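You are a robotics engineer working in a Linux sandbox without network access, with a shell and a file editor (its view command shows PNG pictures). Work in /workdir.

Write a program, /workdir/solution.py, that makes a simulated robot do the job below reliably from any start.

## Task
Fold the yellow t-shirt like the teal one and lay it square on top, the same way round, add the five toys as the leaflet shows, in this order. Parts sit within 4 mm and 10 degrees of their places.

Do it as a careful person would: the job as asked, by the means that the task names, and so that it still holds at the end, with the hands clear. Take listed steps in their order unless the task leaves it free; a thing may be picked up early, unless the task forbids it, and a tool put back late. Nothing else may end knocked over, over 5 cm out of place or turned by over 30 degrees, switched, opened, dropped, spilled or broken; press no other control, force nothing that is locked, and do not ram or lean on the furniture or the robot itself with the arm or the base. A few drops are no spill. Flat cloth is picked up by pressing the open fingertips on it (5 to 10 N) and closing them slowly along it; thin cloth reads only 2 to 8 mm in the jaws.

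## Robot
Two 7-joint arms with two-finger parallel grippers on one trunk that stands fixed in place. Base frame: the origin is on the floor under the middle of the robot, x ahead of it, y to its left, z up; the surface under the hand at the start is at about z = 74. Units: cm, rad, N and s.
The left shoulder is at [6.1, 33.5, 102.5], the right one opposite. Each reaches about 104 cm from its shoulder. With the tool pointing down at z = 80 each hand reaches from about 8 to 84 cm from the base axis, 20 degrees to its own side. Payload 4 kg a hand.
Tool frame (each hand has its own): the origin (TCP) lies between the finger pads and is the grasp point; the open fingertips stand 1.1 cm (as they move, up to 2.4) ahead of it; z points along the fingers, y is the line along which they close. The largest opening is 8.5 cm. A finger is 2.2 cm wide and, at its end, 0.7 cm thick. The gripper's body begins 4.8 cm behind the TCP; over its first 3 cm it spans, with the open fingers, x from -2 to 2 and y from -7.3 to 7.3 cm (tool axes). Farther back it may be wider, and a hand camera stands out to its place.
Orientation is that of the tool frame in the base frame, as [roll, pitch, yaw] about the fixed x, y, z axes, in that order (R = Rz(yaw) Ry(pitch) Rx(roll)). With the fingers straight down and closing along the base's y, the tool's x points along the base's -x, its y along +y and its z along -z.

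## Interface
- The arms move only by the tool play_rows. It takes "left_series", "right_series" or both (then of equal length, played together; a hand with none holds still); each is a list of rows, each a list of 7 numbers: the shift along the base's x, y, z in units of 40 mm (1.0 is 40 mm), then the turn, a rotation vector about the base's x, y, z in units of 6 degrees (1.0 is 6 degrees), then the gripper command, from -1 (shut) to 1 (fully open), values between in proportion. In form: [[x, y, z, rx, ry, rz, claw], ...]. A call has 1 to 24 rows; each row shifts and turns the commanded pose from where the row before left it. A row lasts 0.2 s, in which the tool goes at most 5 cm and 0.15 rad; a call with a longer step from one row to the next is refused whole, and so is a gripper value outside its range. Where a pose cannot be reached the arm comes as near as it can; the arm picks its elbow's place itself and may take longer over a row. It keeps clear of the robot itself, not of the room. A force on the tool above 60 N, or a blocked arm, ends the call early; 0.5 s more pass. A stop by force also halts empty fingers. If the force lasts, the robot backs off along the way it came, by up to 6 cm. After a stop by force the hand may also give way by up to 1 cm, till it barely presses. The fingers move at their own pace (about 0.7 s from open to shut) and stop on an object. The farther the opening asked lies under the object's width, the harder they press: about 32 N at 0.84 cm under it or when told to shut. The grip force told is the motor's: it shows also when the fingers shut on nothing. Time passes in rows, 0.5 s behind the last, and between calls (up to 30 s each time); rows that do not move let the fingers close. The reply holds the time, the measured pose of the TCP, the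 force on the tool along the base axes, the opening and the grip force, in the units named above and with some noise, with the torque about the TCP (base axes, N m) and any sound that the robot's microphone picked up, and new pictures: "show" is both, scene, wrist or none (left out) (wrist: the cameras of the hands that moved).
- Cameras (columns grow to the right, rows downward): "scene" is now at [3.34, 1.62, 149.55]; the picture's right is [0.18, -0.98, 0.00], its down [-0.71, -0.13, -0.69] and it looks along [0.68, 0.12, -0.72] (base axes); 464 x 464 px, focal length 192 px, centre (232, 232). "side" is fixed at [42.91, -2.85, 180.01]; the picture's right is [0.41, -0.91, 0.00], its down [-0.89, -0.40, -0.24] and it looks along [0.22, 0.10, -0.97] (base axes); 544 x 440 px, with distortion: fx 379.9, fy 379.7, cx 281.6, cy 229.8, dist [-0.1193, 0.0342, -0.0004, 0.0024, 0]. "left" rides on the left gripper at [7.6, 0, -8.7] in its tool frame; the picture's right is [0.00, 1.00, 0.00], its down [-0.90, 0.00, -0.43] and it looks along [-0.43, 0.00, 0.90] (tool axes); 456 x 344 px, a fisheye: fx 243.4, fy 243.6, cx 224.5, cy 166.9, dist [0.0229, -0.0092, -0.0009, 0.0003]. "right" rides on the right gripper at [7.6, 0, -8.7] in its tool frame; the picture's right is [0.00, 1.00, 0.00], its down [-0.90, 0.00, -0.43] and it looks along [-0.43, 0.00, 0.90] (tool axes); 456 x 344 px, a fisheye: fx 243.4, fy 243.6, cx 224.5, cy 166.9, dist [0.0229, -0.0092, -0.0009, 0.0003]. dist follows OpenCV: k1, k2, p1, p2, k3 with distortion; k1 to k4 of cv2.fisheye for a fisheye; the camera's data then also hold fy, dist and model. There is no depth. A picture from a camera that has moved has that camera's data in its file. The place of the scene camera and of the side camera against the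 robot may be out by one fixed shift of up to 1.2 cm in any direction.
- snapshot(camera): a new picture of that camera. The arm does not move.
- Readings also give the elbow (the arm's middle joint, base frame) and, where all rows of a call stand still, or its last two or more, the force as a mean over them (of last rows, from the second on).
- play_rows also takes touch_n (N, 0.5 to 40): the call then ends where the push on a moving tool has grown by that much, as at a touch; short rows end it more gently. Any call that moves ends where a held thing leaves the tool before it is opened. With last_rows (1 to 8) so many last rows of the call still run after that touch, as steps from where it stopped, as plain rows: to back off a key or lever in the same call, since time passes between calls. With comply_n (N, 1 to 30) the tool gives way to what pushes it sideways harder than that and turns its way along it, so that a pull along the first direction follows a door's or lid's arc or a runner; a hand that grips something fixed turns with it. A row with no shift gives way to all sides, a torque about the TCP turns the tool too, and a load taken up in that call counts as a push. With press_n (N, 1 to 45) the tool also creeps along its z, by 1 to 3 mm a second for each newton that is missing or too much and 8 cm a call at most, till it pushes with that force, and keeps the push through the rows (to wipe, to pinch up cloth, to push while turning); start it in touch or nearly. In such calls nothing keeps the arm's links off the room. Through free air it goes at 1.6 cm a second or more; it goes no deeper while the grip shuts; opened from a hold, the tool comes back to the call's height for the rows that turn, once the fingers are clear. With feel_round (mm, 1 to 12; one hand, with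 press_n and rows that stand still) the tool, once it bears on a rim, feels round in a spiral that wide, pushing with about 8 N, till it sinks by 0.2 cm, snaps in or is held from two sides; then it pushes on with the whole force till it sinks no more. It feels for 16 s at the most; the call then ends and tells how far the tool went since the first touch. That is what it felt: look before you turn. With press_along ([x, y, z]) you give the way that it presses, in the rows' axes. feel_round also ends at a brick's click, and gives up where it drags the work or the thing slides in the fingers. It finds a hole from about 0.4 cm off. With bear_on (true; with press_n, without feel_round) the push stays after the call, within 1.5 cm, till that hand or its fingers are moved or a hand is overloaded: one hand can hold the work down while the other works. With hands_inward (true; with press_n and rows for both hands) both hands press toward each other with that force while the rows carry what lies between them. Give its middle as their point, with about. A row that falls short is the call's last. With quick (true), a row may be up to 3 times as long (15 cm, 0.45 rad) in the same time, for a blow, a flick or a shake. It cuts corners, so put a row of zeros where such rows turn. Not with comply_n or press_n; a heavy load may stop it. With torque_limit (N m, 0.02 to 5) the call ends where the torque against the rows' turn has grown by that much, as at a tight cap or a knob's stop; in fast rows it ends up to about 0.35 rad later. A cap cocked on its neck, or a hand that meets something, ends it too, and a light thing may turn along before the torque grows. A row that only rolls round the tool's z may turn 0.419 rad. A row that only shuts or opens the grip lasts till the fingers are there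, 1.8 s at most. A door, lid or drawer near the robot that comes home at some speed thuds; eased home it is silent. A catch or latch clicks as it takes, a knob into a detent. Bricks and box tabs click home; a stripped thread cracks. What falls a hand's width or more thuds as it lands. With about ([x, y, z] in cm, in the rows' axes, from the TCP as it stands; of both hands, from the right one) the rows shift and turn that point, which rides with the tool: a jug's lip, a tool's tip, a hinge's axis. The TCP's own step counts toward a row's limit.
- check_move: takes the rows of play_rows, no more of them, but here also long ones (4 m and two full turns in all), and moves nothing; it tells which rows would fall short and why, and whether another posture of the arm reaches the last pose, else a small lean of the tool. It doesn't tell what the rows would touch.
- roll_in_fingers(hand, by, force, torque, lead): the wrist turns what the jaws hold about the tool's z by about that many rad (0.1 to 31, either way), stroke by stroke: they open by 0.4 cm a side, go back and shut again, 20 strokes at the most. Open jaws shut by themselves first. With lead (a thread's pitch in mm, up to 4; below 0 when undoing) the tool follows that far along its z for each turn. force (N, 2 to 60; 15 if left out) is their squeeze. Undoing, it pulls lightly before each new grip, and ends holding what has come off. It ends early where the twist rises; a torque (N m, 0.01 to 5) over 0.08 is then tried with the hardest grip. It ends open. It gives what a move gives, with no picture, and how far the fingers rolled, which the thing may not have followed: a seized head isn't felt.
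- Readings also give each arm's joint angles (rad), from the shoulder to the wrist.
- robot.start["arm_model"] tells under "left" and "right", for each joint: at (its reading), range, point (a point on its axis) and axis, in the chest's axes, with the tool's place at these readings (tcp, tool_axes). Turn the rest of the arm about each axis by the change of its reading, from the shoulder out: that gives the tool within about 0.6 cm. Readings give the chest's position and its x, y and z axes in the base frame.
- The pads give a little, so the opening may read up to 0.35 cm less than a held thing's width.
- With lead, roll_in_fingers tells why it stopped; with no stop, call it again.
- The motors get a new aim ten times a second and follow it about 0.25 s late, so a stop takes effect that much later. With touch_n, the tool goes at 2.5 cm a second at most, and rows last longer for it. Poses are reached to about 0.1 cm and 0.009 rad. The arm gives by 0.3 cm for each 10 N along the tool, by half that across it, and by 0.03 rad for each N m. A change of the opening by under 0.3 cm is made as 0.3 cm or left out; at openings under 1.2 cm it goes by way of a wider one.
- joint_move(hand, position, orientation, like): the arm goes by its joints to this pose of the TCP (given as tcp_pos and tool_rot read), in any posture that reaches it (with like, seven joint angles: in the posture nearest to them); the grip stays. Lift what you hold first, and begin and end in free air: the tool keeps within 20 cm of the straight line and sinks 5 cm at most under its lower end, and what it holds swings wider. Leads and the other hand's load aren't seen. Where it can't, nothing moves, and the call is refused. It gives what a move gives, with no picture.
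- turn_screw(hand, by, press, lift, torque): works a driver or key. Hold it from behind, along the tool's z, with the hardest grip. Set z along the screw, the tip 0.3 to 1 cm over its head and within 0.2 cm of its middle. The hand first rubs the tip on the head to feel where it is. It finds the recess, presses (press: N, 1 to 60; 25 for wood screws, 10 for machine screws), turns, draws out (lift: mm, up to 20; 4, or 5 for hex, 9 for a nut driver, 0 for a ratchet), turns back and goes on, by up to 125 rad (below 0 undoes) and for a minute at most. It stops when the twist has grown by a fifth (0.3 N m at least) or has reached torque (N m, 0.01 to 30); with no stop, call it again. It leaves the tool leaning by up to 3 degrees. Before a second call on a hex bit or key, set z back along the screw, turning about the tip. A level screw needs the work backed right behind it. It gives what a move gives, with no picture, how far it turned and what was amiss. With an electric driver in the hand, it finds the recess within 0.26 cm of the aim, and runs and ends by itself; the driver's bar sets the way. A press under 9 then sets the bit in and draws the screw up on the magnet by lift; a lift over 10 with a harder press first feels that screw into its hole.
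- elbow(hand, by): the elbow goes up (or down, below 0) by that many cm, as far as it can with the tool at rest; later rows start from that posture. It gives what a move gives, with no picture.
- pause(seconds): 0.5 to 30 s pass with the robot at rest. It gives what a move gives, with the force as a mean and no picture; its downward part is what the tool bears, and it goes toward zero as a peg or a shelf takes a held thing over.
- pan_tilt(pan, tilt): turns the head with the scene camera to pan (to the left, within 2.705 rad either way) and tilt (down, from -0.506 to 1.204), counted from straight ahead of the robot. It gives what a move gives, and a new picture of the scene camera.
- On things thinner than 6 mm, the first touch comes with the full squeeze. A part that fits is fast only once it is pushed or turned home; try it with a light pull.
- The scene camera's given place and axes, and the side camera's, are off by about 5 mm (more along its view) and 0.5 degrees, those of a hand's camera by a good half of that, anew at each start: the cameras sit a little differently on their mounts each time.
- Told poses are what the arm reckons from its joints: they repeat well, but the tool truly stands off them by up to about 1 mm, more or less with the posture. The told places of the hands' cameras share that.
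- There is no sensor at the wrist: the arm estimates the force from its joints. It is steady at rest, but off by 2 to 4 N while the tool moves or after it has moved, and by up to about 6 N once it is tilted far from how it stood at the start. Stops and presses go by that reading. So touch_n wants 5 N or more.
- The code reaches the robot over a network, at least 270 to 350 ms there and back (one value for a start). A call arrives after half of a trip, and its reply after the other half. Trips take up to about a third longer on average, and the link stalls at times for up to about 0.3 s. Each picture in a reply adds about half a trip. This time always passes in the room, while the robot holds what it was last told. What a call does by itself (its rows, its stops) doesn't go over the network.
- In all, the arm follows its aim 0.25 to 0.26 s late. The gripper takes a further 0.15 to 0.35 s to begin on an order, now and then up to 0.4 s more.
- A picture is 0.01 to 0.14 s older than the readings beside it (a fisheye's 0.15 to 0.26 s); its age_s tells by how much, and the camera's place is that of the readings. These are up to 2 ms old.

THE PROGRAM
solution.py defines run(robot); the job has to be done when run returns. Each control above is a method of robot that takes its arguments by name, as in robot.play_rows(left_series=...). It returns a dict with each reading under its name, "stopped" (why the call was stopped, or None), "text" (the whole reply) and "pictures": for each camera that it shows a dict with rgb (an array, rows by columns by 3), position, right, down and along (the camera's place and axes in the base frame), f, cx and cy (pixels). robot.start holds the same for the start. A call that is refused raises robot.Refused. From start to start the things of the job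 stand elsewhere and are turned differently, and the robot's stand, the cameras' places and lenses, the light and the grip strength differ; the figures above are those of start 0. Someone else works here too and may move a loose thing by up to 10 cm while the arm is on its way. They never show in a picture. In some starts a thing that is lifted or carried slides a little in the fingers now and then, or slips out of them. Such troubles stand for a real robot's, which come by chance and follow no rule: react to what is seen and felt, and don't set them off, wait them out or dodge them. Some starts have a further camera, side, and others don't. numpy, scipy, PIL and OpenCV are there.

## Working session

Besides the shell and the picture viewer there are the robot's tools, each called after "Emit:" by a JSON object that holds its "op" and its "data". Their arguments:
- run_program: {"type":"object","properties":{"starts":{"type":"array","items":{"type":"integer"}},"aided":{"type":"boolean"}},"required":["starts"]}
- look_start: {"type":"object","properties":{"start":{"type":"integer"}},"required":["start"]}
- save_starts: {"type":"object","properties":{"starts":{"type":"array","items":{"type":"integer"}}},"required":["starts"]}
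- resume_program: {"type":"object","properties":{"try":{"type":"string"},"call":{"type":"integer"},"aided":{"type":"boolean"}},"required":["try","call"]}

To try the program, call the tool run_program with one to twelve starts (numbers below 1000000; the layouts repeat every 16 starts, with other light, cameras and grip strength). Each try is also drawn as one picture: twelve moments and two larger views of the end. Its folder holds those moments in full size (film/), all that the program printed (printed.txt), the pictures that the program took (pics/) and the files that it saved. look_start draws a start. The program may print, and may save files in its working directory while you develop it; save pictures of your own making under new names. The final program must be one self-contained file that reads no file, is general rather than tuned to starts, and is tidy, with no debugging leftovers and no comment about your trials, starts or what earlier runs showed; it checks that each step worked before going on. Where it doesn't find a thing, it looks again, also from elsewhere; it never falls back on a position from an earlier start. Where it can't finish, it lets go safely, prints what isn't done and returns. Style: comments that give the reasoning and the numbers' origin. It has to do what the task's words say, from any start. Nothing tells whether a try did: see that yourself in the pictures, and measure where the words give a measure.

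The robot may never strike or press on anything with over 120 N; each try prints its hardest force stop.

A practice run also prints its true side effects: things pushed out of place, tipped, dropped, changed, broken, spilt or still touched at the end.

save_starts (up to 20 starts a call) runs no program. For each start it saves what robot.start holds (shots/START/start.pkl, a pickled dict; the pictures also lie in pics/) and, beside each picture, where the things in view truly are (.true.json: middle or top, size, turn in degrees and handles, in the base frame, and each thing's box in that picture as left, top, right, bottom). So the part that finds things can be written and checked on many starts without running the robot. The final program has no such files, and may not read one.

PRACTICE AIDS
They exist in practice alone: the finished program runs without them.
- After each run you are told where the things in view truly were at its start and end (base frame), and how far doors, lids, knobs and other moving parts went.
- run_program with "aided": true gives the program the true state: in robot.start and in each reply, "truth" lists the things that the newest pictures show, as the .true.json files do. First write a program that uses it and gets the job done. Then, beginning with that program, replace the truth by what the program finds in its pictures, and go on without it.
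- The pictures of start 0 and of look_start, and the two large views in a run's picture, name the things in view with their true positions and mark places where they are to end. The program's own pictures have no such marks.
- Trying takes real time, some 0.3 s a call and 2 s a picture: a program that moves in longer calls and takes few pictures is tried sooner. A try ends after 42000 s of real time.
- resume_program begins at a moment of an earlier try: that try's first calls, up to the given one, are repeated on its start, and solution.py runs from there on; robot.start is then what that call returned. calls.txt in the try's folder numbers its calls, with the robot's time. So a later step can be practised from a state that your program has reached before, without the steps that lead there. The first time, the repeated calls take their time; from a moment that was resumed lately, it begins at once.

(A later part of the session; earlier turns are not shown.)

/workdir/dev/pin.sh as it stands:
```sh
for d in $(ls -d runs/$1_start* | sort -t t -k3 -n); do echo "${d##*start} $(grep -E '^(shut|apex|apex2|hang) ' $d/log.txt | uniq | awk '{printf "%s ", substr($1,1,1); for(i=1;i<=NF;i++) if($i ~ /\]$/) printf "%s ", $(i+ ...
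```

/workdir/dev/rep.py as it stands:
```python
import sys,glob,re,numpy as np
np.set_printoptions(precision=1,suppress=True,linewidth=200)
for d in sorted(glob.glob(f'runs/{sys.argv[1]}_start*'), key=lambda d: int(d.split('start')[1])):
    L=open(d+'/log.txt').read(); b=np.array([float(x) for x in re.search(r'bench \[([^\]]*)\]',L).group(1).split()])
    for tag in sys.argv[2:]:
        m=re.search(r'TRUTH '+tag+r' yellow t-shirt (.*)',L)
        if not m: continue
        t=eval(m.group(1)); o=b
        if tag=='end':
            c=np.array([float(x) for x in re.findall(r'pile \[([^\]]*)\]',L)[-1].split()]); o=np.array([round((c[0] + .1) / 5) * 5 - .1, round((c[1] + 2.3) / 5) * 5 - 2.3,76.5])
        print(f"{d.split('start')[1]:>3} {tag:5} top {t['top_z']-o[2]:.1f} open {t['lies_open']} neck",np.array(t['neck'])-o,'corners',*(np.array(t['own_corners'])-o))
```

Emit:
{"op": "run_program", "data": {"starts": [0,1,2,3,4,6,7,9,10,13,14,15], "aided": true}}

```text
start 0: the program ran to its end; ended at 174 s after 62 calls; force stops 0; side effects: none; picture: runs/013_start0/film.png
truly, at the start (base frame, cm): yellow t-shirt middle [77.9, 41.2, 74.2], its own corners (two of the hem, then the upper outer ends) [[54.2, 25.4, 74.2], [55.4, 58.7, 74.2], [90.2, 66.0, 74.3], [88.5, 15.6, 74.3]], the middle of its top edge [98.1, 40.5, 74.2], 100% lying open; bubble bottle middle [62.8, -26.8, 78.6], turned 46.0 degrees; kaleidoscope middle [76.6, -32.7, 79.2], turned 96.0 degrees; dough tub middle [51.0, -34.8, 77.3], turned 103.0 degrees; sidewalk chalk middle [72.3, -27.2, 78.5], turned -17.0 degrees; bead tube middle [64.9, -35.9, 77.9], turned -39.0 degrees; folded teal t-shirt middle [64.9, -2.3, 75.4], turned -90.0 degrees; gift tray middle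 [65.0, -5.5, 75.8], turned -90.0 degrees
truly, at the end (base frame, cm): yellow t-shirt middle [64.2, -1.8, 78.0], its own corners (two of the hem, then the upper outer ends) [[73.4, -0.7, 77.4], [72.6, -5.7, 78.5], [68.7, 1.5, 77.9], [70.6, -6.0, 79.5]], the middle of its top edge [74.6, -3.1, 76.8], 26% lying open; bubble bottle middle [62.8, -26.8, 78.6], turned 46.0 degrees; kaleidoscope middle [76.6, -32.7, 79.2], turned 96.0 degrees; dough tub middle [51.0, -34.8, 77.3], turned 103.0 degrees; sidewalk chalk middle [72.3, -27.2, 78.5], turned -17.0 degrees; bead tube middle [64.9, -35.9, 77.9], turned -39.0 degrees; folded teal t-shirt middle [64.9, -2.3, 75.4], turned -90.0 degrees; gift tray middle [65.0, -5.5, 75.8], turned -90.0 degrees

start 1: the program ran to its end; ended at 176 s after 61 calls; force stops 0; side effects: none; picture: runs/013_start1/film.png
truly, at the start (base frame, cm): yellow t-shirt middle [68.3, 42.2, 74.2], its own corners (two of the hem, then the upper outer ends) [[48.4, 21.8, 74.2], [42.6, 54.6, 74.2], [75.2, 69.1, 74.3], [84.0, 19.4, 74.3]], the middle of its top edge [88.3, 45.8, 74.2], 100% lying open; bubble bottle middle [49.7, -26.0, 78.6], turned -110.0 degrees; kaleidoscope middle [56.4, -28.3, 79.2], turned 142.0 degrees; dough tub middle [55.9, -39.9, 77.3], turned -31.0 degrees; sidewalk chalk middle [44.0, -27.5, 78.5], turned -125.0 degrees; bead tube middle [39.0, -38.1, 77.9], turned -78.0 degrees; folded teal t-shirt middle [54.9, -2.3, 75.4], turned -90.0 degrees; gift tray middle [55.0, -5.5, 75.8], turned -90.0 degrees
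truly, at the end (base frame, cm): yellow t-shirt middle [53.7, -2.1, 77.9], its own corners (two of the hem, then the upper outer ends) [[61.1, -1.0, 77.6], [62.1, -8.1, 78.5], [57.8, 0.9, 77.7], [60.2, -7.4, 79.1]], the middle of its top edge [64.8, -3.2, 76.6], 28% lying open; bubble bottle middle [49.7, -26.0, 78.6], turned -110.0 degrees; kaleidoscope middle [56.4, -28.3, 79.2], turned 142.0 degrees; dough tub middle [55.9, -39.9, 77.3], turned -31.0 degrees; sidewalk chalk middle [44.0, -27.5, 78.5], turned -125.0 degrees; bead tube middle [39.0, -38.1, 77.9], turned -78.0 degrees; folded teal t-shirt middle [54.9, -2.3, 75.4], turned -90.0 degrees; gift tray middle [55.0, -5.5, 75.8], turned -90.0 degrees

start 2: the program ran to its end; ended at 175 s after 61 calls; force stops 0; side effects: none; picture: runs/013_start2/film.png
truly, at the start (base frame, cm): yellow t-shirt middle [70.1, 43.5, 74.2], its own corners (two of the hem, then the upper outer ends) [[45.9, 28.3, 74.2], [48.0, 61.5, 74.2], [83.1, 68.0, 74.3], [80.0, 17.6, 74.3]], the middle of its top edge [90.3, 42.2, 74.2], 100% lying open; bubble bottle middle [67.3, -29.6, 78.6], turned 159.0 degrees; kaleidoscope middle [72.1, -36.3, 79.2], turned 60.0 degrees; dough tub middle [47.2, -28.9, 77.3], turned 53.0 degrees; sidewalk chalk middle [64.6, -41.2, 78.5], turned 164.0 degrees; bead tube middle [45.0, -38.3, 77.9], turned -122.0 degrees; folded teal t-shirt middle [59.9, -2.3, 75.4], turned -90.0 degrees; gift tray middle [60.0, -5.5, 75.8], turned -90.0 degrees
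truly, at the end (base frame, cm): yellow t-shirt middle [58.9, -2.2, 78.0], its own corners (two of the hem, then the upper outer ends) [[65.9, -0.8, 77.1], [66.4, -7.4, 76.9], [64.0, 0.8, 77.8], [66.6, -5.6, 78.2]], the middle of its top edge [70.2, -3.0, 76.6], 28% lying open; bubble bottle middle [67.3, -29.6, 78.6], turned 159.0 degrees; kaleidoscope middle [72.1, -36.3, 79.2], turned 60.0 degrees; dough tub middle [47.2, -28.9, 77.3], turned 53.0 degrees; sidewalk chalk middle [64.6, -41.2, 78.5], turned 164.0 degrees; bead tube middle [45.0, -38.3, 77.9], turned -122.0 degrees; folded teal t-shirt middle [59.9, -2.3, 75.4], turned -90.0 degrees; gift tray middle [60.0, -5.5, 75.8], turned -90.0 degrees; gift tray leaflet middle [90.9, -13.1, 87.3], turned -76.0 degrees

start 3: the program ran to its end; ended at 162 s after 61 calls; force stops 0; side effects: none; picture: runs/013_start3/film.png
truly, at the start (base frame, cm): yellow t-shirt middle [67.3, 39.9, 74.2], its own corners (two of the hem, then the upper outer ends) [[45.5, 21.4, 74.2], [42.9, 54.6, 74.2], [76.8, 65.9, 74.3], [80.7, 15.6, 74.3]], the middle of its top edge [87.5, 41.5, 74.2], 100% lying open; bubble bottle middle [60.3, -37.1, 78.6], turned 83.0 degrees; kaleidoscope middle [53.8, -25.4, 79.2], turned -126.0 degrees; dough tub middle [47.9, -36.4, 77.3], turned -126.0 degrees; sidewalk chalk middle [60.3, -25.9, 78.5], turned -13.0 degrees; bead tube middle [43.6, -27.5, 77.9], turned -107.0 degrees; folded teal t-shirt middle [54.9, -2.3, 75.4], turned -90.0 degrees; smoke stack middle [74.0, -64.5, 75.5], turned -90.0 degrees; gift tray middle [55.0, -5.5, 75.8], turned -90.0 degrees; engine boiler middle [67.0, -71.8, 76.7], turned -84.0 degrees; engine cab middle [75.0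, -72.5, 76.3], turned -98.0 degrees
truly, at the end (base frame, cm): yellow t-shirt middle [53.8, -2.4, 78.0], its own corners (two of the hem, then the upper outer ends) [[61.3, -0.6, 77.8], [62.6, -7.8, 78.3], [60.0, -0.7, 78.4], [61.0, -5.9, 79.1]], the middle of its top edge [64.2, -3.9, 76.6], 27% lying open; bubble bottle middle [60.3, -37.1, 78.6], turned 83.0 degrees; kaleidoscope middle [53.8, -25.4, 79.2], turned -126.0 degrees; dough tub middle [47.9, -36.4, 77.3], turned -126.0 degrees; sidewalk chalk middle [60.3, -25.9, 78.5], turned -13.0 degrees; bead tube middle [43.6, -27.5, 77.9], turned -107.0 degrees; folded teal t-shirt middle [54.9, -2.3, 75.4], turned -90.0 degrees; gift tray middle [55.0, -5.5, 75.8], turned -90.0 degrees

start 4: the program ran to its end; ended at 163 s after 61 calls; force stops 0; side effects: none; picture: runs/013_start4/film.png
truly, at the start (base frame, cm): yellow t-shirt middle [65.6, 42.5, 74.2], its own corners (two of the hem, then the upper outer ends) [[42.8, 25.4, 74.2], [42.1, 58.6, 74.2], [76.5, 68.0, 74.3], [77.7, 17.6, 74.3]], the middle of its top edge [85.9, 43.0, 74.2], 100% lying open; bubble bottle middle [55.7, -39.6, 78.6], turned -25.0 degrees; kaleidoscope middle [64.1, -25.6, 79.2], turned 54.0 degrees; dough tub middle [46.0, -35.2, 77.3], turned 38.0 degrees; sidewalk chalk middle [70.8, -31.2, 78.5], turned 23.0 degrees; bead tube middle [55.1, -27.9, 77.9], turned 155.0 degrees; folded teal t-shirt middle [54.9, -2.3, 75.4], turned -90.0 degrees; gift tray middle [55.0, -5.5, 75.8], turned -90.0 degrees
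truly, at the end (base frame, cm): yellow t-shirt middle [54.0, -2.2, 77.8], its own corners (two of the hem, then the upper outer ends) [[61.4, 2.3, 77.5], [63.0, -3.4, 78.3], [59.2, 0.9, 78.4], [59.9, -6.1, 78.4]], the middle of its top edge [65.2, -3.6, 77.0], 27% lying open; bubble bottle middle [55.7, -39.6, 78.6], turned -25.0 degrees; kaleidoscope middle [64.1, -25.6, 79.2], turned 54.0 degrees; dough tub middle [46.0, -35.2, 77.3], turned 38.0 degrees; sidewalk chalk middle [70.8, -31.2, 78.5], turned 23.0 degrees; bead tube middle [55.1, -27.9, 77.9], turned 155.0 degrees; folded teal t-shirt middle [54.9, -2.3, 75.4], turned -90.0 degrees; gift tray middle [55.0, -5.5, 75.8], turned -90.0 degrees

start 6: the program ran to its end; ended at 172 s after 61 calls; force stops 0; side effects: none; picture: runs/013_start6/film.png
truly, at the start (base frame, cm): yellow t-shirt middle [72.9, 40.0, 74.2], its own corners (two of the hem, then the upper outer ends) [[53.6, 19.0, 74.2], [46.9, 51.6, 74.2], [79.0, 67.0, 74.3], [89.2, 17.5, 74.3]], the middle of its top edge [92.7, 44.0, 74.2], 100% lying open; bubble bottle middle [69.4, -32.5, 78.6], turned -29.0 degrees; kaleidoscope middle [54.0, -36.0, 79.2], turned 122.0 degrees; dough tub middle [45.6, -32.4, 77.3], turned -59.0 degrees; sidewalk chalk middle [61.5, -30.1, 78.5], turned -133.0 degrees; bead tube middle [66.4, -40.9, 77.9], turned -54.0 degrees; gift tray middle [60.0, -10.5, 75.8], turned -90.0 degrees; folded teal t-shirt middle [59.9, -7.3, 75.4], turned -90.0 degrees; gift tray leaflet middle [89.8, -19.9, 87.3], turned -84.0 degrees
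truly, at the end (base frame, cm): yellow t-shirt middle [58.3, -6.8, 77.9], its own corners (two of the hem, then the upper outer ends) [[64.6, -5.1, 78.1], [68.0, -11.1, 77.8], [62.6, -4.8, 78.6], [65.2, -11.2, 78.7]], the middle of its top edge [69.8, -7.3, 76.6], 29% lying open; bubble bottle middle [69.4, -32.5, 78.6], turned -29.0 degrees; kaleidoscope middle [54.0, -36.0, 79.2], turned 122.0 degrees; dough tub middle [45.6, -32.4, 77.3], turned -59.0 degrees; sidewalk chalk middle [61.5, -30.1, 78.5], turned -133.0 degrees; bead tube middle [66.4, -40.9, 77.9], turned -54.0 degrees; folded teal t-shirt middle [59.9, -7.3, 75.4], turned -90.0 degrees; gift tray middle [60.0, -10.5, 75.8], turned -90.0 degrees; gift tray leaflet middle [89.8, -19.9, 87.3], turned -84.0 degrees

start 7: the program ran to its end; ended at 161 s after 61 calls; force stops 0; side effects: none; picture: runs/013_start7/film.png
truly, at the start (base frame, cm): yellow t-shirt middle [67.6, 33.2, 74.2], its own corners (two of the hem, then the upper outer ends) [[45.0, 15.9, 74.2], [44.0, 49.2, 74.2], [78.3, 58.8, 74.3], [79.8, 8.4, 74.3]], the middle of its top edge [87.9, 33.9, 74.2], 100% lying open; bubble bottle middle [54.6, -42.5, 78.6], turned 127.0 degrees; kaleidoscope middle [58.4, -35.6, 79.2], turned 28.0 degrees; dough tub middle [60.9, -50.2, 77.3], turned -94.0 degrees; sidewalk chalk middle [44.7, -46.5, 78.5], turned -154.0 degrees; bead tube middle [77.0, -47.9, 77.9], turned -77.0 degrees; folded teal t-shirt middle [59.9, -12.3, 75.4], turned -90.0 degrees; gift tray middle [60.0, -15.5, 75.8], turned -90.0 degrees; smoke stack middle [79.0, -74.5, 75.5], turned -90.0 degrees
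truly, at the end (base frame, cm): yellow t-shirt middle [58.9, -12.1, 78.0], its own corners (two of the hem, then the upper outer ends) [[66.0, -11.6, 77.7], [66.5, -13.3, 77.2], [63.8, -7.7, 78.9], [66.8, -14.6, 77.8]], the middle of its top edge [70.0, -11.0, 76.6], 28% lying open; bubble bottle middle [54.6, -42.5, 78.6], turned 127.0 degrees; kaleidoscope middle [58.4, -35.6, 79.2], turned 28.0 degrees; dough tub middle [60.9, -50.2, 77.3], turned -94.0 degrees; sidewalk chalk middle [44.7, -46.5, 78.5], turned -154.0 degrees; bead tube middle [77.0, -47.9, 77.9], turned -77.0 degrees; folded teal t-shirt middle [59.9, -12.3, 75.4], turned -90.0 degrees; gift tray middle [60.0, -15.5, 75.8], turned -90.0 degrees

start 9: the program ran to its end; ended at 178 s after 61 calls; force stops 0; side effects: none; picture: runs/013_start9/film.png
truly, at the start (base frame, cm): yellow t-shirt middle [73.8, 36.0, 74.2], its own corners (two of the hem, then the upper outer ends) [[50.2, 20.0, 74.2], [51.1, 53.3, 74.2], [86.0, 60.9, 74.3], [84.5, 10.5, 74.3]], the middle of its top edge [94.1, 35.4, 74.2], 100% lying open; bubble bottle middle [50.0, -30.4, 78.6], turned 4.0 degrees; kaleidoscope middle [59.1, -33.3, 79.2], turned 80.0 degrees; dough tub middle [64.9, -41.5, 77.3], turned -106.0 degrees; sidewalk chalk middle [72.1, -37.7, 78.5], turned -121.0 degrees; bead tube middle [79.3, -43.6, 77.9], turned -14.0 degrees; folded teal t-shirt middle [59.9, -7.3, 75.4], turned -90.0 degrees; gift tray middle [60.0, -10.5, 75.8], turned -90.0 degrees
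truly, at the end (base frame, cm): yellow t-shirt middle [59.6, -7.0, 78.0], its own corners (two of the hem, then the upper outer ends) [[66.3, -5.4, 77.2], [69.6, -11.1, 77.2], [64.3, -3.3, 78.3], [67.2, -11.0, 78.8]], the middle of its top edge [70.8, -7.6, 76.6], 28% lying open; bubble bottle middle [50.0, -30.4, 78.6], turned 4.0 degrees; kaleidoscope middle [59.1, -33.3, 79.2], turned 80.0 degrees; dough tub middle [64.9, -41.5, 77.3], turned -106.0 degrees; sidewalk chalk middle [72.1, -37.7, 78.5], turned -121.0 degrees; bead tube middle [79.3, -43.6, 77.9], turned -14.0 degrees; folded teal t-shirt middle [59.9, -7.3, 75.4], turned -90.0 degrees; gift tray middle [60.0, -10.5, 75.8], turned -90.0 degrees; gift tray leaflet middle [91.7, -16.9, 87.3], turned -84.0 degrees

start 10: the program ran to its end; ended at 170 s after 61 calls; force stops 0; side effects: none; picture: runs/013_start10/film.png
truly, at the start (base frame, cm): yellow t-shirt middle [65.6, 34.9, 74.2], its own corners (two of the hem, then the upper outer ends) [[44.0, 16.2, 74.2], [41.1, 49.4, 74.2], [74.8, 61.0, 74.3], [79.2, 10.7, 74.3]], the middle of its top edge [85.8, 36.6, 74.2], 100% lying open; bubble bottle middle [43.9, -43.9, 78.6], turned 7.0 degrees; kaleidoscope middle [59.9, -39.1, 79.2], turned -76.0 degrees; dough tub middle [69.2, -39.3, 77.3], turned -31.0 degrees; sidewalk chalk middle [49.1, -33.2, 78.5], turned -129.0 degrees; bead tube middle [55.1, -31.6, 77.9], turned -43.0 degrees; smoke stack middle [74.0, -69.5, 75.5], turned -90.0 degrees; engine boiler middle [67.0, -76.8, 76.7], turned -84.0 degrees; folded teal t-shirt middle [54.9, -7.3, 75.4], turned -90.0 degrees; engine cab middle [75.0, -77.5, 76.3], turned -98.0 degrees; gift tray middle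 [55.0, -10.5, 75.8], turned -90.0 degrees
truly, at the end (base frame, cm): yellow t-shirt middle [54.1, -7.3, 77.9], its own corners (two of the hem, then the upper outer ends) [[60.5, -6.0, 77.3], [61.7, -10.7, 76.8], [57.5, -2.7, 78.9], [61.1, -11.6, 78.5]], the middle of its top edge [65.5, -6.5, 76.6], 28% lying open; bubble bottle middle [43.9, -43.9, 78.6], turned 7.0 degrees; kaleidoscope middle [59.9, -39.1, 79.2], turned -76.0 degrees; dough tub middle [69.2, -39.3, 77.3], turned -31.0 degrees; sidewalk chalk middle [49.1, -33.2, 78.5], turned -129.0 degrees; bead tube middle [55.1, -31.6, 77.9], turned -43.0 degrees; folded teal t-shirt middle [54.9, -7.3, 75.4], turned -90.0 degrees; gift tray middle [55.0, -10.5, 75.8], turned -90.0 degrees

start 13: the program ran to its end; ended at 189 s after 67 calls; force stops 0; side effects: none; picture: runs/013_start13/film.png
truly, at the start (base frame, cm): yellow t-shirt middle [59.9, 46.6, 74.2], its own corners (two of the hem, then the upper outer ends) [[37.0, 29.6, 74.2], [36.5, 62.9, 74.2], [71.0, 72.0, 74.3], [71.7, 21.6, 74.3]], the middle of its top edge [80.2, 46.9, 74.2], 100% lying open; bubble bottle middle [72.1, -35.1, 78.6], turned -16.0 degrees; kaleidoscope middle [52.8, -26.3, 79.2], turned -175.0 degrees; dough tub middle [38.7, -28.2, 77.3], turned -15.0 degrees; sidewalk chalk middle [35.4, -34.0, 78.5], turned 68.0 degrees; bead tube middle [59.8, -30.8, 77.9], turned 9.0 degrees; folded teal t-shirt middle [49.9, 2.7, 75.4], turned -90.0 degrees; gift tray middle [50.0, -0.5, 75.8], turned -90.0 degrees; gift tray leaflet middle [82.0, -7.7, 87.3], turned -108.0 degrees
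truly, at the end (base frame, cm): yellow t-shirt middle [48.4, 3.1, 77.8], its own corners (two of the hem, then the upper outer ends) [[55.6, 4.0, 77.8], [57.5, -4.2, 76.8], [53.3, 2.2, 77.6], [57.3, 3.7, 77.8]], the middle of its top edge [59.6, 2.2, 76.6], 31% lying open; bubble bottle middle [72.1, -35.1, 78.6], turned -16.0 degrees; kaleidoscope middle [52.8, -26.3, 79.2], turned -175.0 degrees; dough tub middle [38.7, -28.2, 77.3], turned -15.0 degrees; sidewalk chalk middle [35.4, -34.0, 78.5], turned 68.0 degrees; bead tube middle [59.8, -30.8, 77.9], turned 9.0 degrees; folded teal t-shirt middle [49.9, 2.7, 75.4], turned -90.0 degrees; gift tray middle [50.0, -0.5, 75.8], turned -90.0 degrees

start 14: the program ran to its end; ended at 169 s after 61 calls; force stops 0; side effects: none; picture: runs/013_start14/film.png
truly, at the start (base frame, cm): yellow t-shirt middle [58.8, 33.3, 74.2], its own corners (two of the hem, then the upper outer ends) [[38.1, 13.7, 74.2], [33.6, 46.6, 74.2], [66.7, 59.9, 74.3], [73.6, 9.9, 74.3]], the middle of its top edge [78.9, 36.1, 74.2], 100% lying open; bubble bottle middle [58.5, -50.2, 78.6], turned -57.0 degrees; kaleidoscope middle [61.1, -36.0, 79.2], turned -2.0 degrees; dough tub middle [41.4, -36.5, 77.3], turned 140.0 degrees; sidewalk chalk middle [34.9, -37.6, 78.5], turned 15.0 degrees; bead tube middle [50.1, -44.8, 77.9], turned 120.0 degrees; folded teal t-shirt middle [49.9, -12.3, 75.4], turned -90.0 degrees; smoke stack middle [69.0, -74.5, 75.5], turned -90.0 degrees; gift tray middle [50.0, -15.5, 75.8], turned -90.0 degrees; engine boiler middle [62.0, -81.8, 76.7], turned -84.0 degrees; gift tray leaflet middle [82.6, -24.2, 87.3], turned -99.0 degrees; engine cab middle [70.0, -82.5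, 76.3], turned -98.0 degrees
truly, at the end (base frame, cm): yellow t-shirt middle [49.1, -12.4, 78.0], its own corners (two of the hem, then the upper outer ends) [[55.9, -9.7, 77.4], [58.7, -15.4, 77.4], [53.7, -11.8, 77.8], [56.4, -16.1, 79.1]], the middle of its top edge [60.2, -13.8, 76.6], 27% lying open; bubble bottle middle [58.5, -50.2, 78.6], turned -57.0 degrees; kaleidoscope middle [61.1, -36.0, 79.2], turned -2.0 degrees; dough tub middle [41.4, -36.5, 77.3], turned 140.0 degrees; sidewalk chalk middle [34.9, -37.6, 78.5], turned 15.0 degrees; bead tube middle [50.1, -44.8, 77.9], turned 120.0 degrees; folded teal t-shirt middle [49.9, -12.3, 75.4], turned -90.0 degrees; gift tray middle [50.0, -15.5, 75.8], turned -90.0 degrees

start 15: the program ran to its end; ended at 172 s after 61 calls; force stops 0; side effects: none; picture: runs/013_start15/film.png
truly, at the start (base frame, cm): yellow t-shirt middle [64.4, 29.7, 74.2], its own corners (two of the hem, then the upper outer ends) [[43.2, 10.6, 74.2], [39.6, 43.7, 74.2], [73.1, 56.0, 74.3], [78.5, 5.9, 74.3]], the middle of its top edge [84.6, 31.9, 74.2], 100% lying open; bubble bottle middle [48.7, -44.6, 78.6], turned 177.0 degrees; kaleidoscope middle [68.2, -49.3, 79.2], turned 10.0 degrees; dough tub middle [41.5, -48.0, 77.3], turned 76.0 degrees; sidewalk chalk middle [71.7, -43.6, 78.5], turned 67.0 degrees; bead tube middle [57.5, -47.8, 77.9], turned -150.0 degrees; folded teal t-shirt middle [54.9, -17.3, 75.4], turned -90.0 degrees; gift tray middle [55.0, -20.5, 75.8], turned -90.0 degrees
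truly, at the end (base frame, cm): yellow t-shirt middle [54.1, -17.4, 78.0], its own corners (two of the hem, then the upper outer ends) [[60.4, -14.0, 78.4], [61.2, -18.9, 76.7], [58.5, -13.1, 78.1], [61.7, -20.0, 77.6]], the middle of its top edge [65.9, -18.0, 76.6], 29% lying open; bubble bottle middle [48.7, -44.6, 78.6], turned 177.0 degrees; kaleidoscope middle [68.2, -49.3, 79.2], turned 10.0 degrees; dough tub middle [41.5, -48.0, 77.3], turned 76.0 degrees; sidewalk chalk middle [71.7, -43.6, 78.5], turned 67.0 degrees; bead tube middle [57.5, -47.8, 77.9], turned -150.0 degrees; folded teal t-shirt middle [54.9, -17.3, 75.4], turned -90.0 degrees; gift tray middle [55.0, -20.5, 75.8], turned -90.0 degrees
```

```bash
cd /workdir; python dev/stage.py 013 end_right pile 6; python dev/stage.py 013 tuck_left table 6; python dev/stage.py 013 flip_left table 6; python dev/rep.py 013 end | cut -c1-60; grep -H -E "strip|short|stopped|refused" runs/013_start*/log.txt | sed 's/runs.013_//; s/.log.txt//'; bash dev/pin.sh 013
```

```text
  0 end   top 3.7 open 0.26 neck [ 9.7 -0.8  0.3] corners [8
  1 end   top 3.7 open 0.28 neck [ 9.9 -0.9  0.1] corners [6
  2 end   top 3.6 open 0.28 neck [10.3 -0.7  0.1] corners [6
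  3 end   top 3.7 open 0.27 neck [ 9.3 -1.6  0.1] corners [6
  4 end   top 3.6 open 0.27 neck [10.3 -1.3  0.5] corners [6
  6 end   top 3.7 open 0.29 neck [9.9 0.  0.1] corners [4.7 
  7 end   top 3.6 open 0.28 neck [10.1  1.3  0.1] corners [6
  9 end   top 3.7 open 0.28 neck [10.9 -0.3  0.1] corners [6
 10 end   top 3.7 open 0.28 neck [10.6  0.8  0.1] corners [5
 13 end   top 4.1 open 0.31 neck [ 9.7 -0.5  0.1] corners [5
 14 end   top 3.8 open 0.27 neck [10.3 -1.5  0.1] corners [6
 15 end   top 3.9 open 0.29 neck [11.  -0.7  0.1] corners [5
start0:strip True [40.04  7.  ] off 0.3 yaw -0.26 width [16.2  15.8  16.2  16.36 16.4  16.4  17.04]
start1:strip True [39.8  6.2] off -0.17 yaw 0.6 width [17.2 17.2 17.2 17.2 16.8 16.6 16.8]
start10:strip True [40.02  7.  ] off 0.09 yaw 0.29 width [16.8  17.2  17.2  17.   16.8  16.8  16.82]
start13:strip True [37.62  7.4 ] off 0.1 yaw 0.36 width [17.2 18.  18.2 18.4 18.  18.  18. ]
start14:strip True [40.89  6.8 ] off -0.44 yaw 1.76 width [16.4 16.2 16.4 16.2 16.2 16.8 16.6]
start15:strip True [40.97  7.4 ] off 0.22 yaw 0.61 width [16.2 16.4 16.6 16.8 16.6 17.  17. ]
start2:strip True [40.1  4.6] off 0.08 yaw -1.44 width [15.8 16.6 17.  16.8 17.  17.2 17.7]
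start3:strip True [39.81  6.4 ] off -0.44 yaw 0.69 width [16.61 16.8  16.8  16.61 16.6  17.   17.2 ]
start4:strip True [41.91  6.2 ] off -0.95 yaw 0.73 width [16.4 16.4 16.6 16.4 16.6 16.6 16.6]
start6:strip True [39.41  5.6 ] off 0.44 yaw -1.2 width [15.41 16.2  16.2  16.8  16.8  16.8  17.2 ]
start7:strip True [39.57  7.4 ] off 0.26 yaw -0.1 width [15.2 15.6 16.  16.4 16.6 16.8 17. ]
start9:strip True [38.63  8.4 ] off -0.24 yaw 0.8 width [16.6 16.4 16.2 16.  16.  16.  16. ]
0 s 0.48 0.29 | a 0.32 0.29 | s 0.53 0.29 | a 0.36 0.29 | s 0.79 0.79 | h 0.72 0.72 |  flipped True [40.59  7.2 ] -0.0 0.15 [ 0.38 -2.15] heading 25 slack 1.91 
1 s 0.4 0.27 | a 0.36 0.27 | s 0.53 0.27 | a 0.48 0.27 | s 0.71 0.71 | h 0.63 0.67 |  flipped True [40.27  6.8 ] -1.0 0.18 [-0.55 -2.21] heading 15 slack 1.23 
2 s 0.19 0.26 | a 0.19 0.26 | s 0.61 0.29 | a 0.35 0.29 | s 0.9 0.67 | h 0.77 0.61 |  flipped True [39.81  5.6 ] -0.2 0.35 [-0.52 -2.28] heading 15 slack 2.49 
3 s 0.23 0.31 | a 0.23 0.27 | s 0.43 0.43 | a 0.43 0.27 | s 0.55 0.82 | h 0.51 0.66 |  flipped True [40.15  7.  ] -0.8 0.05 [ 0.34 -2.18] heading 15 slack 1.55 
4 s 0.58 0.29 | a 0.32 0.29 | s 0.64 0.67 | a 0.38 0.29 | s 0.67 0.64 | h 0.61 0.61 |  flipped True [41.07  7.4 ] 1.0 -0.5 [-1.05 -1.8 ] heading 15 slack 2.43 
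6 s 0.36 0.56 | a 0.36 0.49 | s 0.43 0.56 | a 0.4 0.23 | s 0.89 0.59 | h 0.73 0.53 |  flipped True [39.55  5.4 ] -0.8 0.78 [ 0.38 -2.11] heading 15 slack 2.15 
7 s 0.4 0.48 | a 0.24 0.45 | s 0.35 0.4 | a 0.32 0.35 | s 0.67 0.77 | h 0.64 0.67 |  flipped True [39.67  7.2 ] -0.6 -0.11 [ 0.31 -1.34] heading 15 slack 2.23 
9 s 0.27 0.3 | a 0.27 0.3 | s 0.53 0.27 | a 0.49 0.27 | s 0.84 0.8 | h 0.8 0.72 |  flipped True [39.67  8.2 ] -0.6 0.41 [-0.04 -1.28] heading 15 slack 2.23 
10 s 0.36 0.47 | a 0.32 0.43 | s 0.5 0.29 | a 0.47 0.29 | s 0.76 0.76 | h 0.72 0.68 |  flipped True [40.15  7.4 ] -0.2 -0.36 [ 0.01 -1.24] heading 15 slack 2.15 
13 s 0.18 0.41 | a 0.18 0.37 | s 0.44 0.22 | s 0.44 0.44 | a 0.44 0.33 | s 0.78 0.67 | h 0.67 0.41 |  flipped True [39.31  7.  ] -1.0 -0.03 [-0.51 -1.18] heading 25 slack 2.69 
14 s 0.44 0.44 | a 0.41 0.41 | s 0.41 0.44 | a 0.41 0.41 | s 0.82 0.82 | h 0.68 0.71 |  flipped True [40.34  7.2 ] -0.6 -0.5 [-0.65 -1.27] heading 15 slack 1.56 
15 s 0.41 0.49 | a 0.35 0.49 | s 0.43 0.32 | a 0.41 0.29 | s 0.67 0.84 | h 0.64 0.81 |  flipped True [40.29  7.6 ] -0.4 -0.5 [ 0.13 -0.25] heading 15 slack 1.81 
```

View /workdir/view/end_right.png

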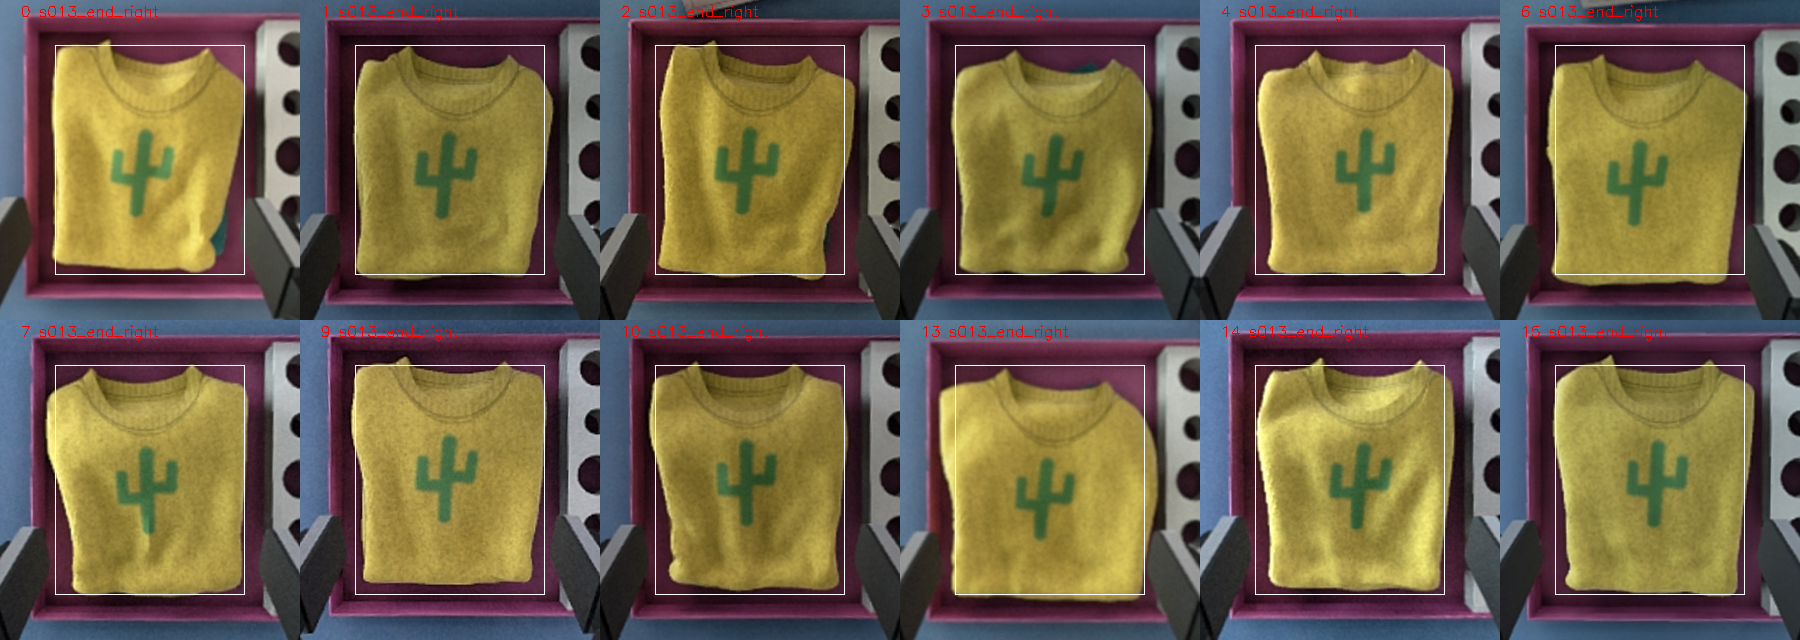

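View /workdir/view/flip_left.png

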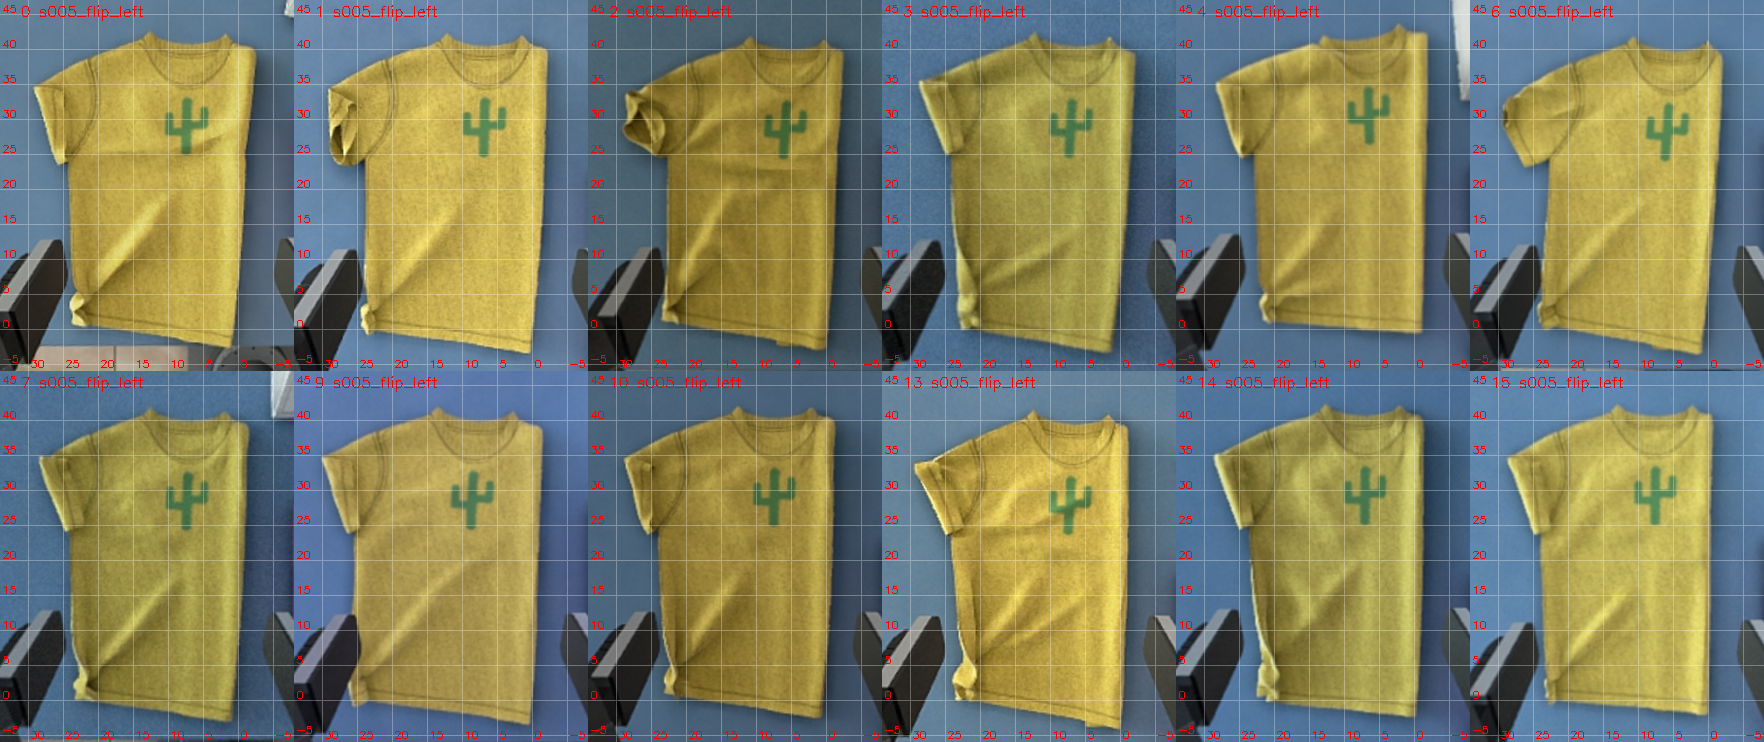

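```bash
cd /workdir; ls dev dev/src runs | head -150; wc -l dev/src/*.py
```

```text
dev:
base.py
base2.py
build.py
cam.py
colstat.py
e1.py
e2.py
e3.py
e4.py
e5.py
jr.py
mock.py
mont.py
pin.sh
rep.py
sol.py
src
stage.py
t_cloth.py
t_neck.py
x_dry.py
x_fold.py
x_var.py

dev/src:
a_base.py
b_seecloth.py
c_fold.py
z_dev.py

runs:
002_start0
003_start12
004_start0
004_start11
004_start13
004_start6
005_start0
005_start11
005_start12
005_start2
005_start5
005_start7
005_start8
005_start9
006_start0
006_start1
006_start13
006_start20
006_start26
006_start3
006_start8
006_start9
007_start0
007_start11
007_start13
007_start9
008_start0
008_start1
008_start11
008_start12
008_start13
008_start14
008_start2
008_start4
008_start5
008_start7
008_start8
008_start9
009_start0
009_start1
009_start11
009_start12
009_start13
009_start14
009_start4
009_start5
010_start0
010_start1
010_start11
010_start12
010_start13
010_start14
010_start15
010_start4
010_start5
010_start7
010_start8
010_start9
011_start0
011_start1
011_start10
011_start11
011_start12
011_start14
011_start2
011_start3
011_start5
011_start6
011_start7
011_start8
012_start0
012_start1
012_start11
012_start12
012_start13
012_start14
012_start2
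012_start3
012_start4
012_start5
012_start8
012_start9
013_start0
013_start1
013_start10
013_start13
013_start14
013_start15
013_start2
013_start3
013_start4
013_start6
013_start7
013_start9
  290 dev/src/a_base.py
   91 dev/src/b_seecloth.py
  250 dev/src/c_fold.py
   13 dev/src/z_dev.py
  644 total
```

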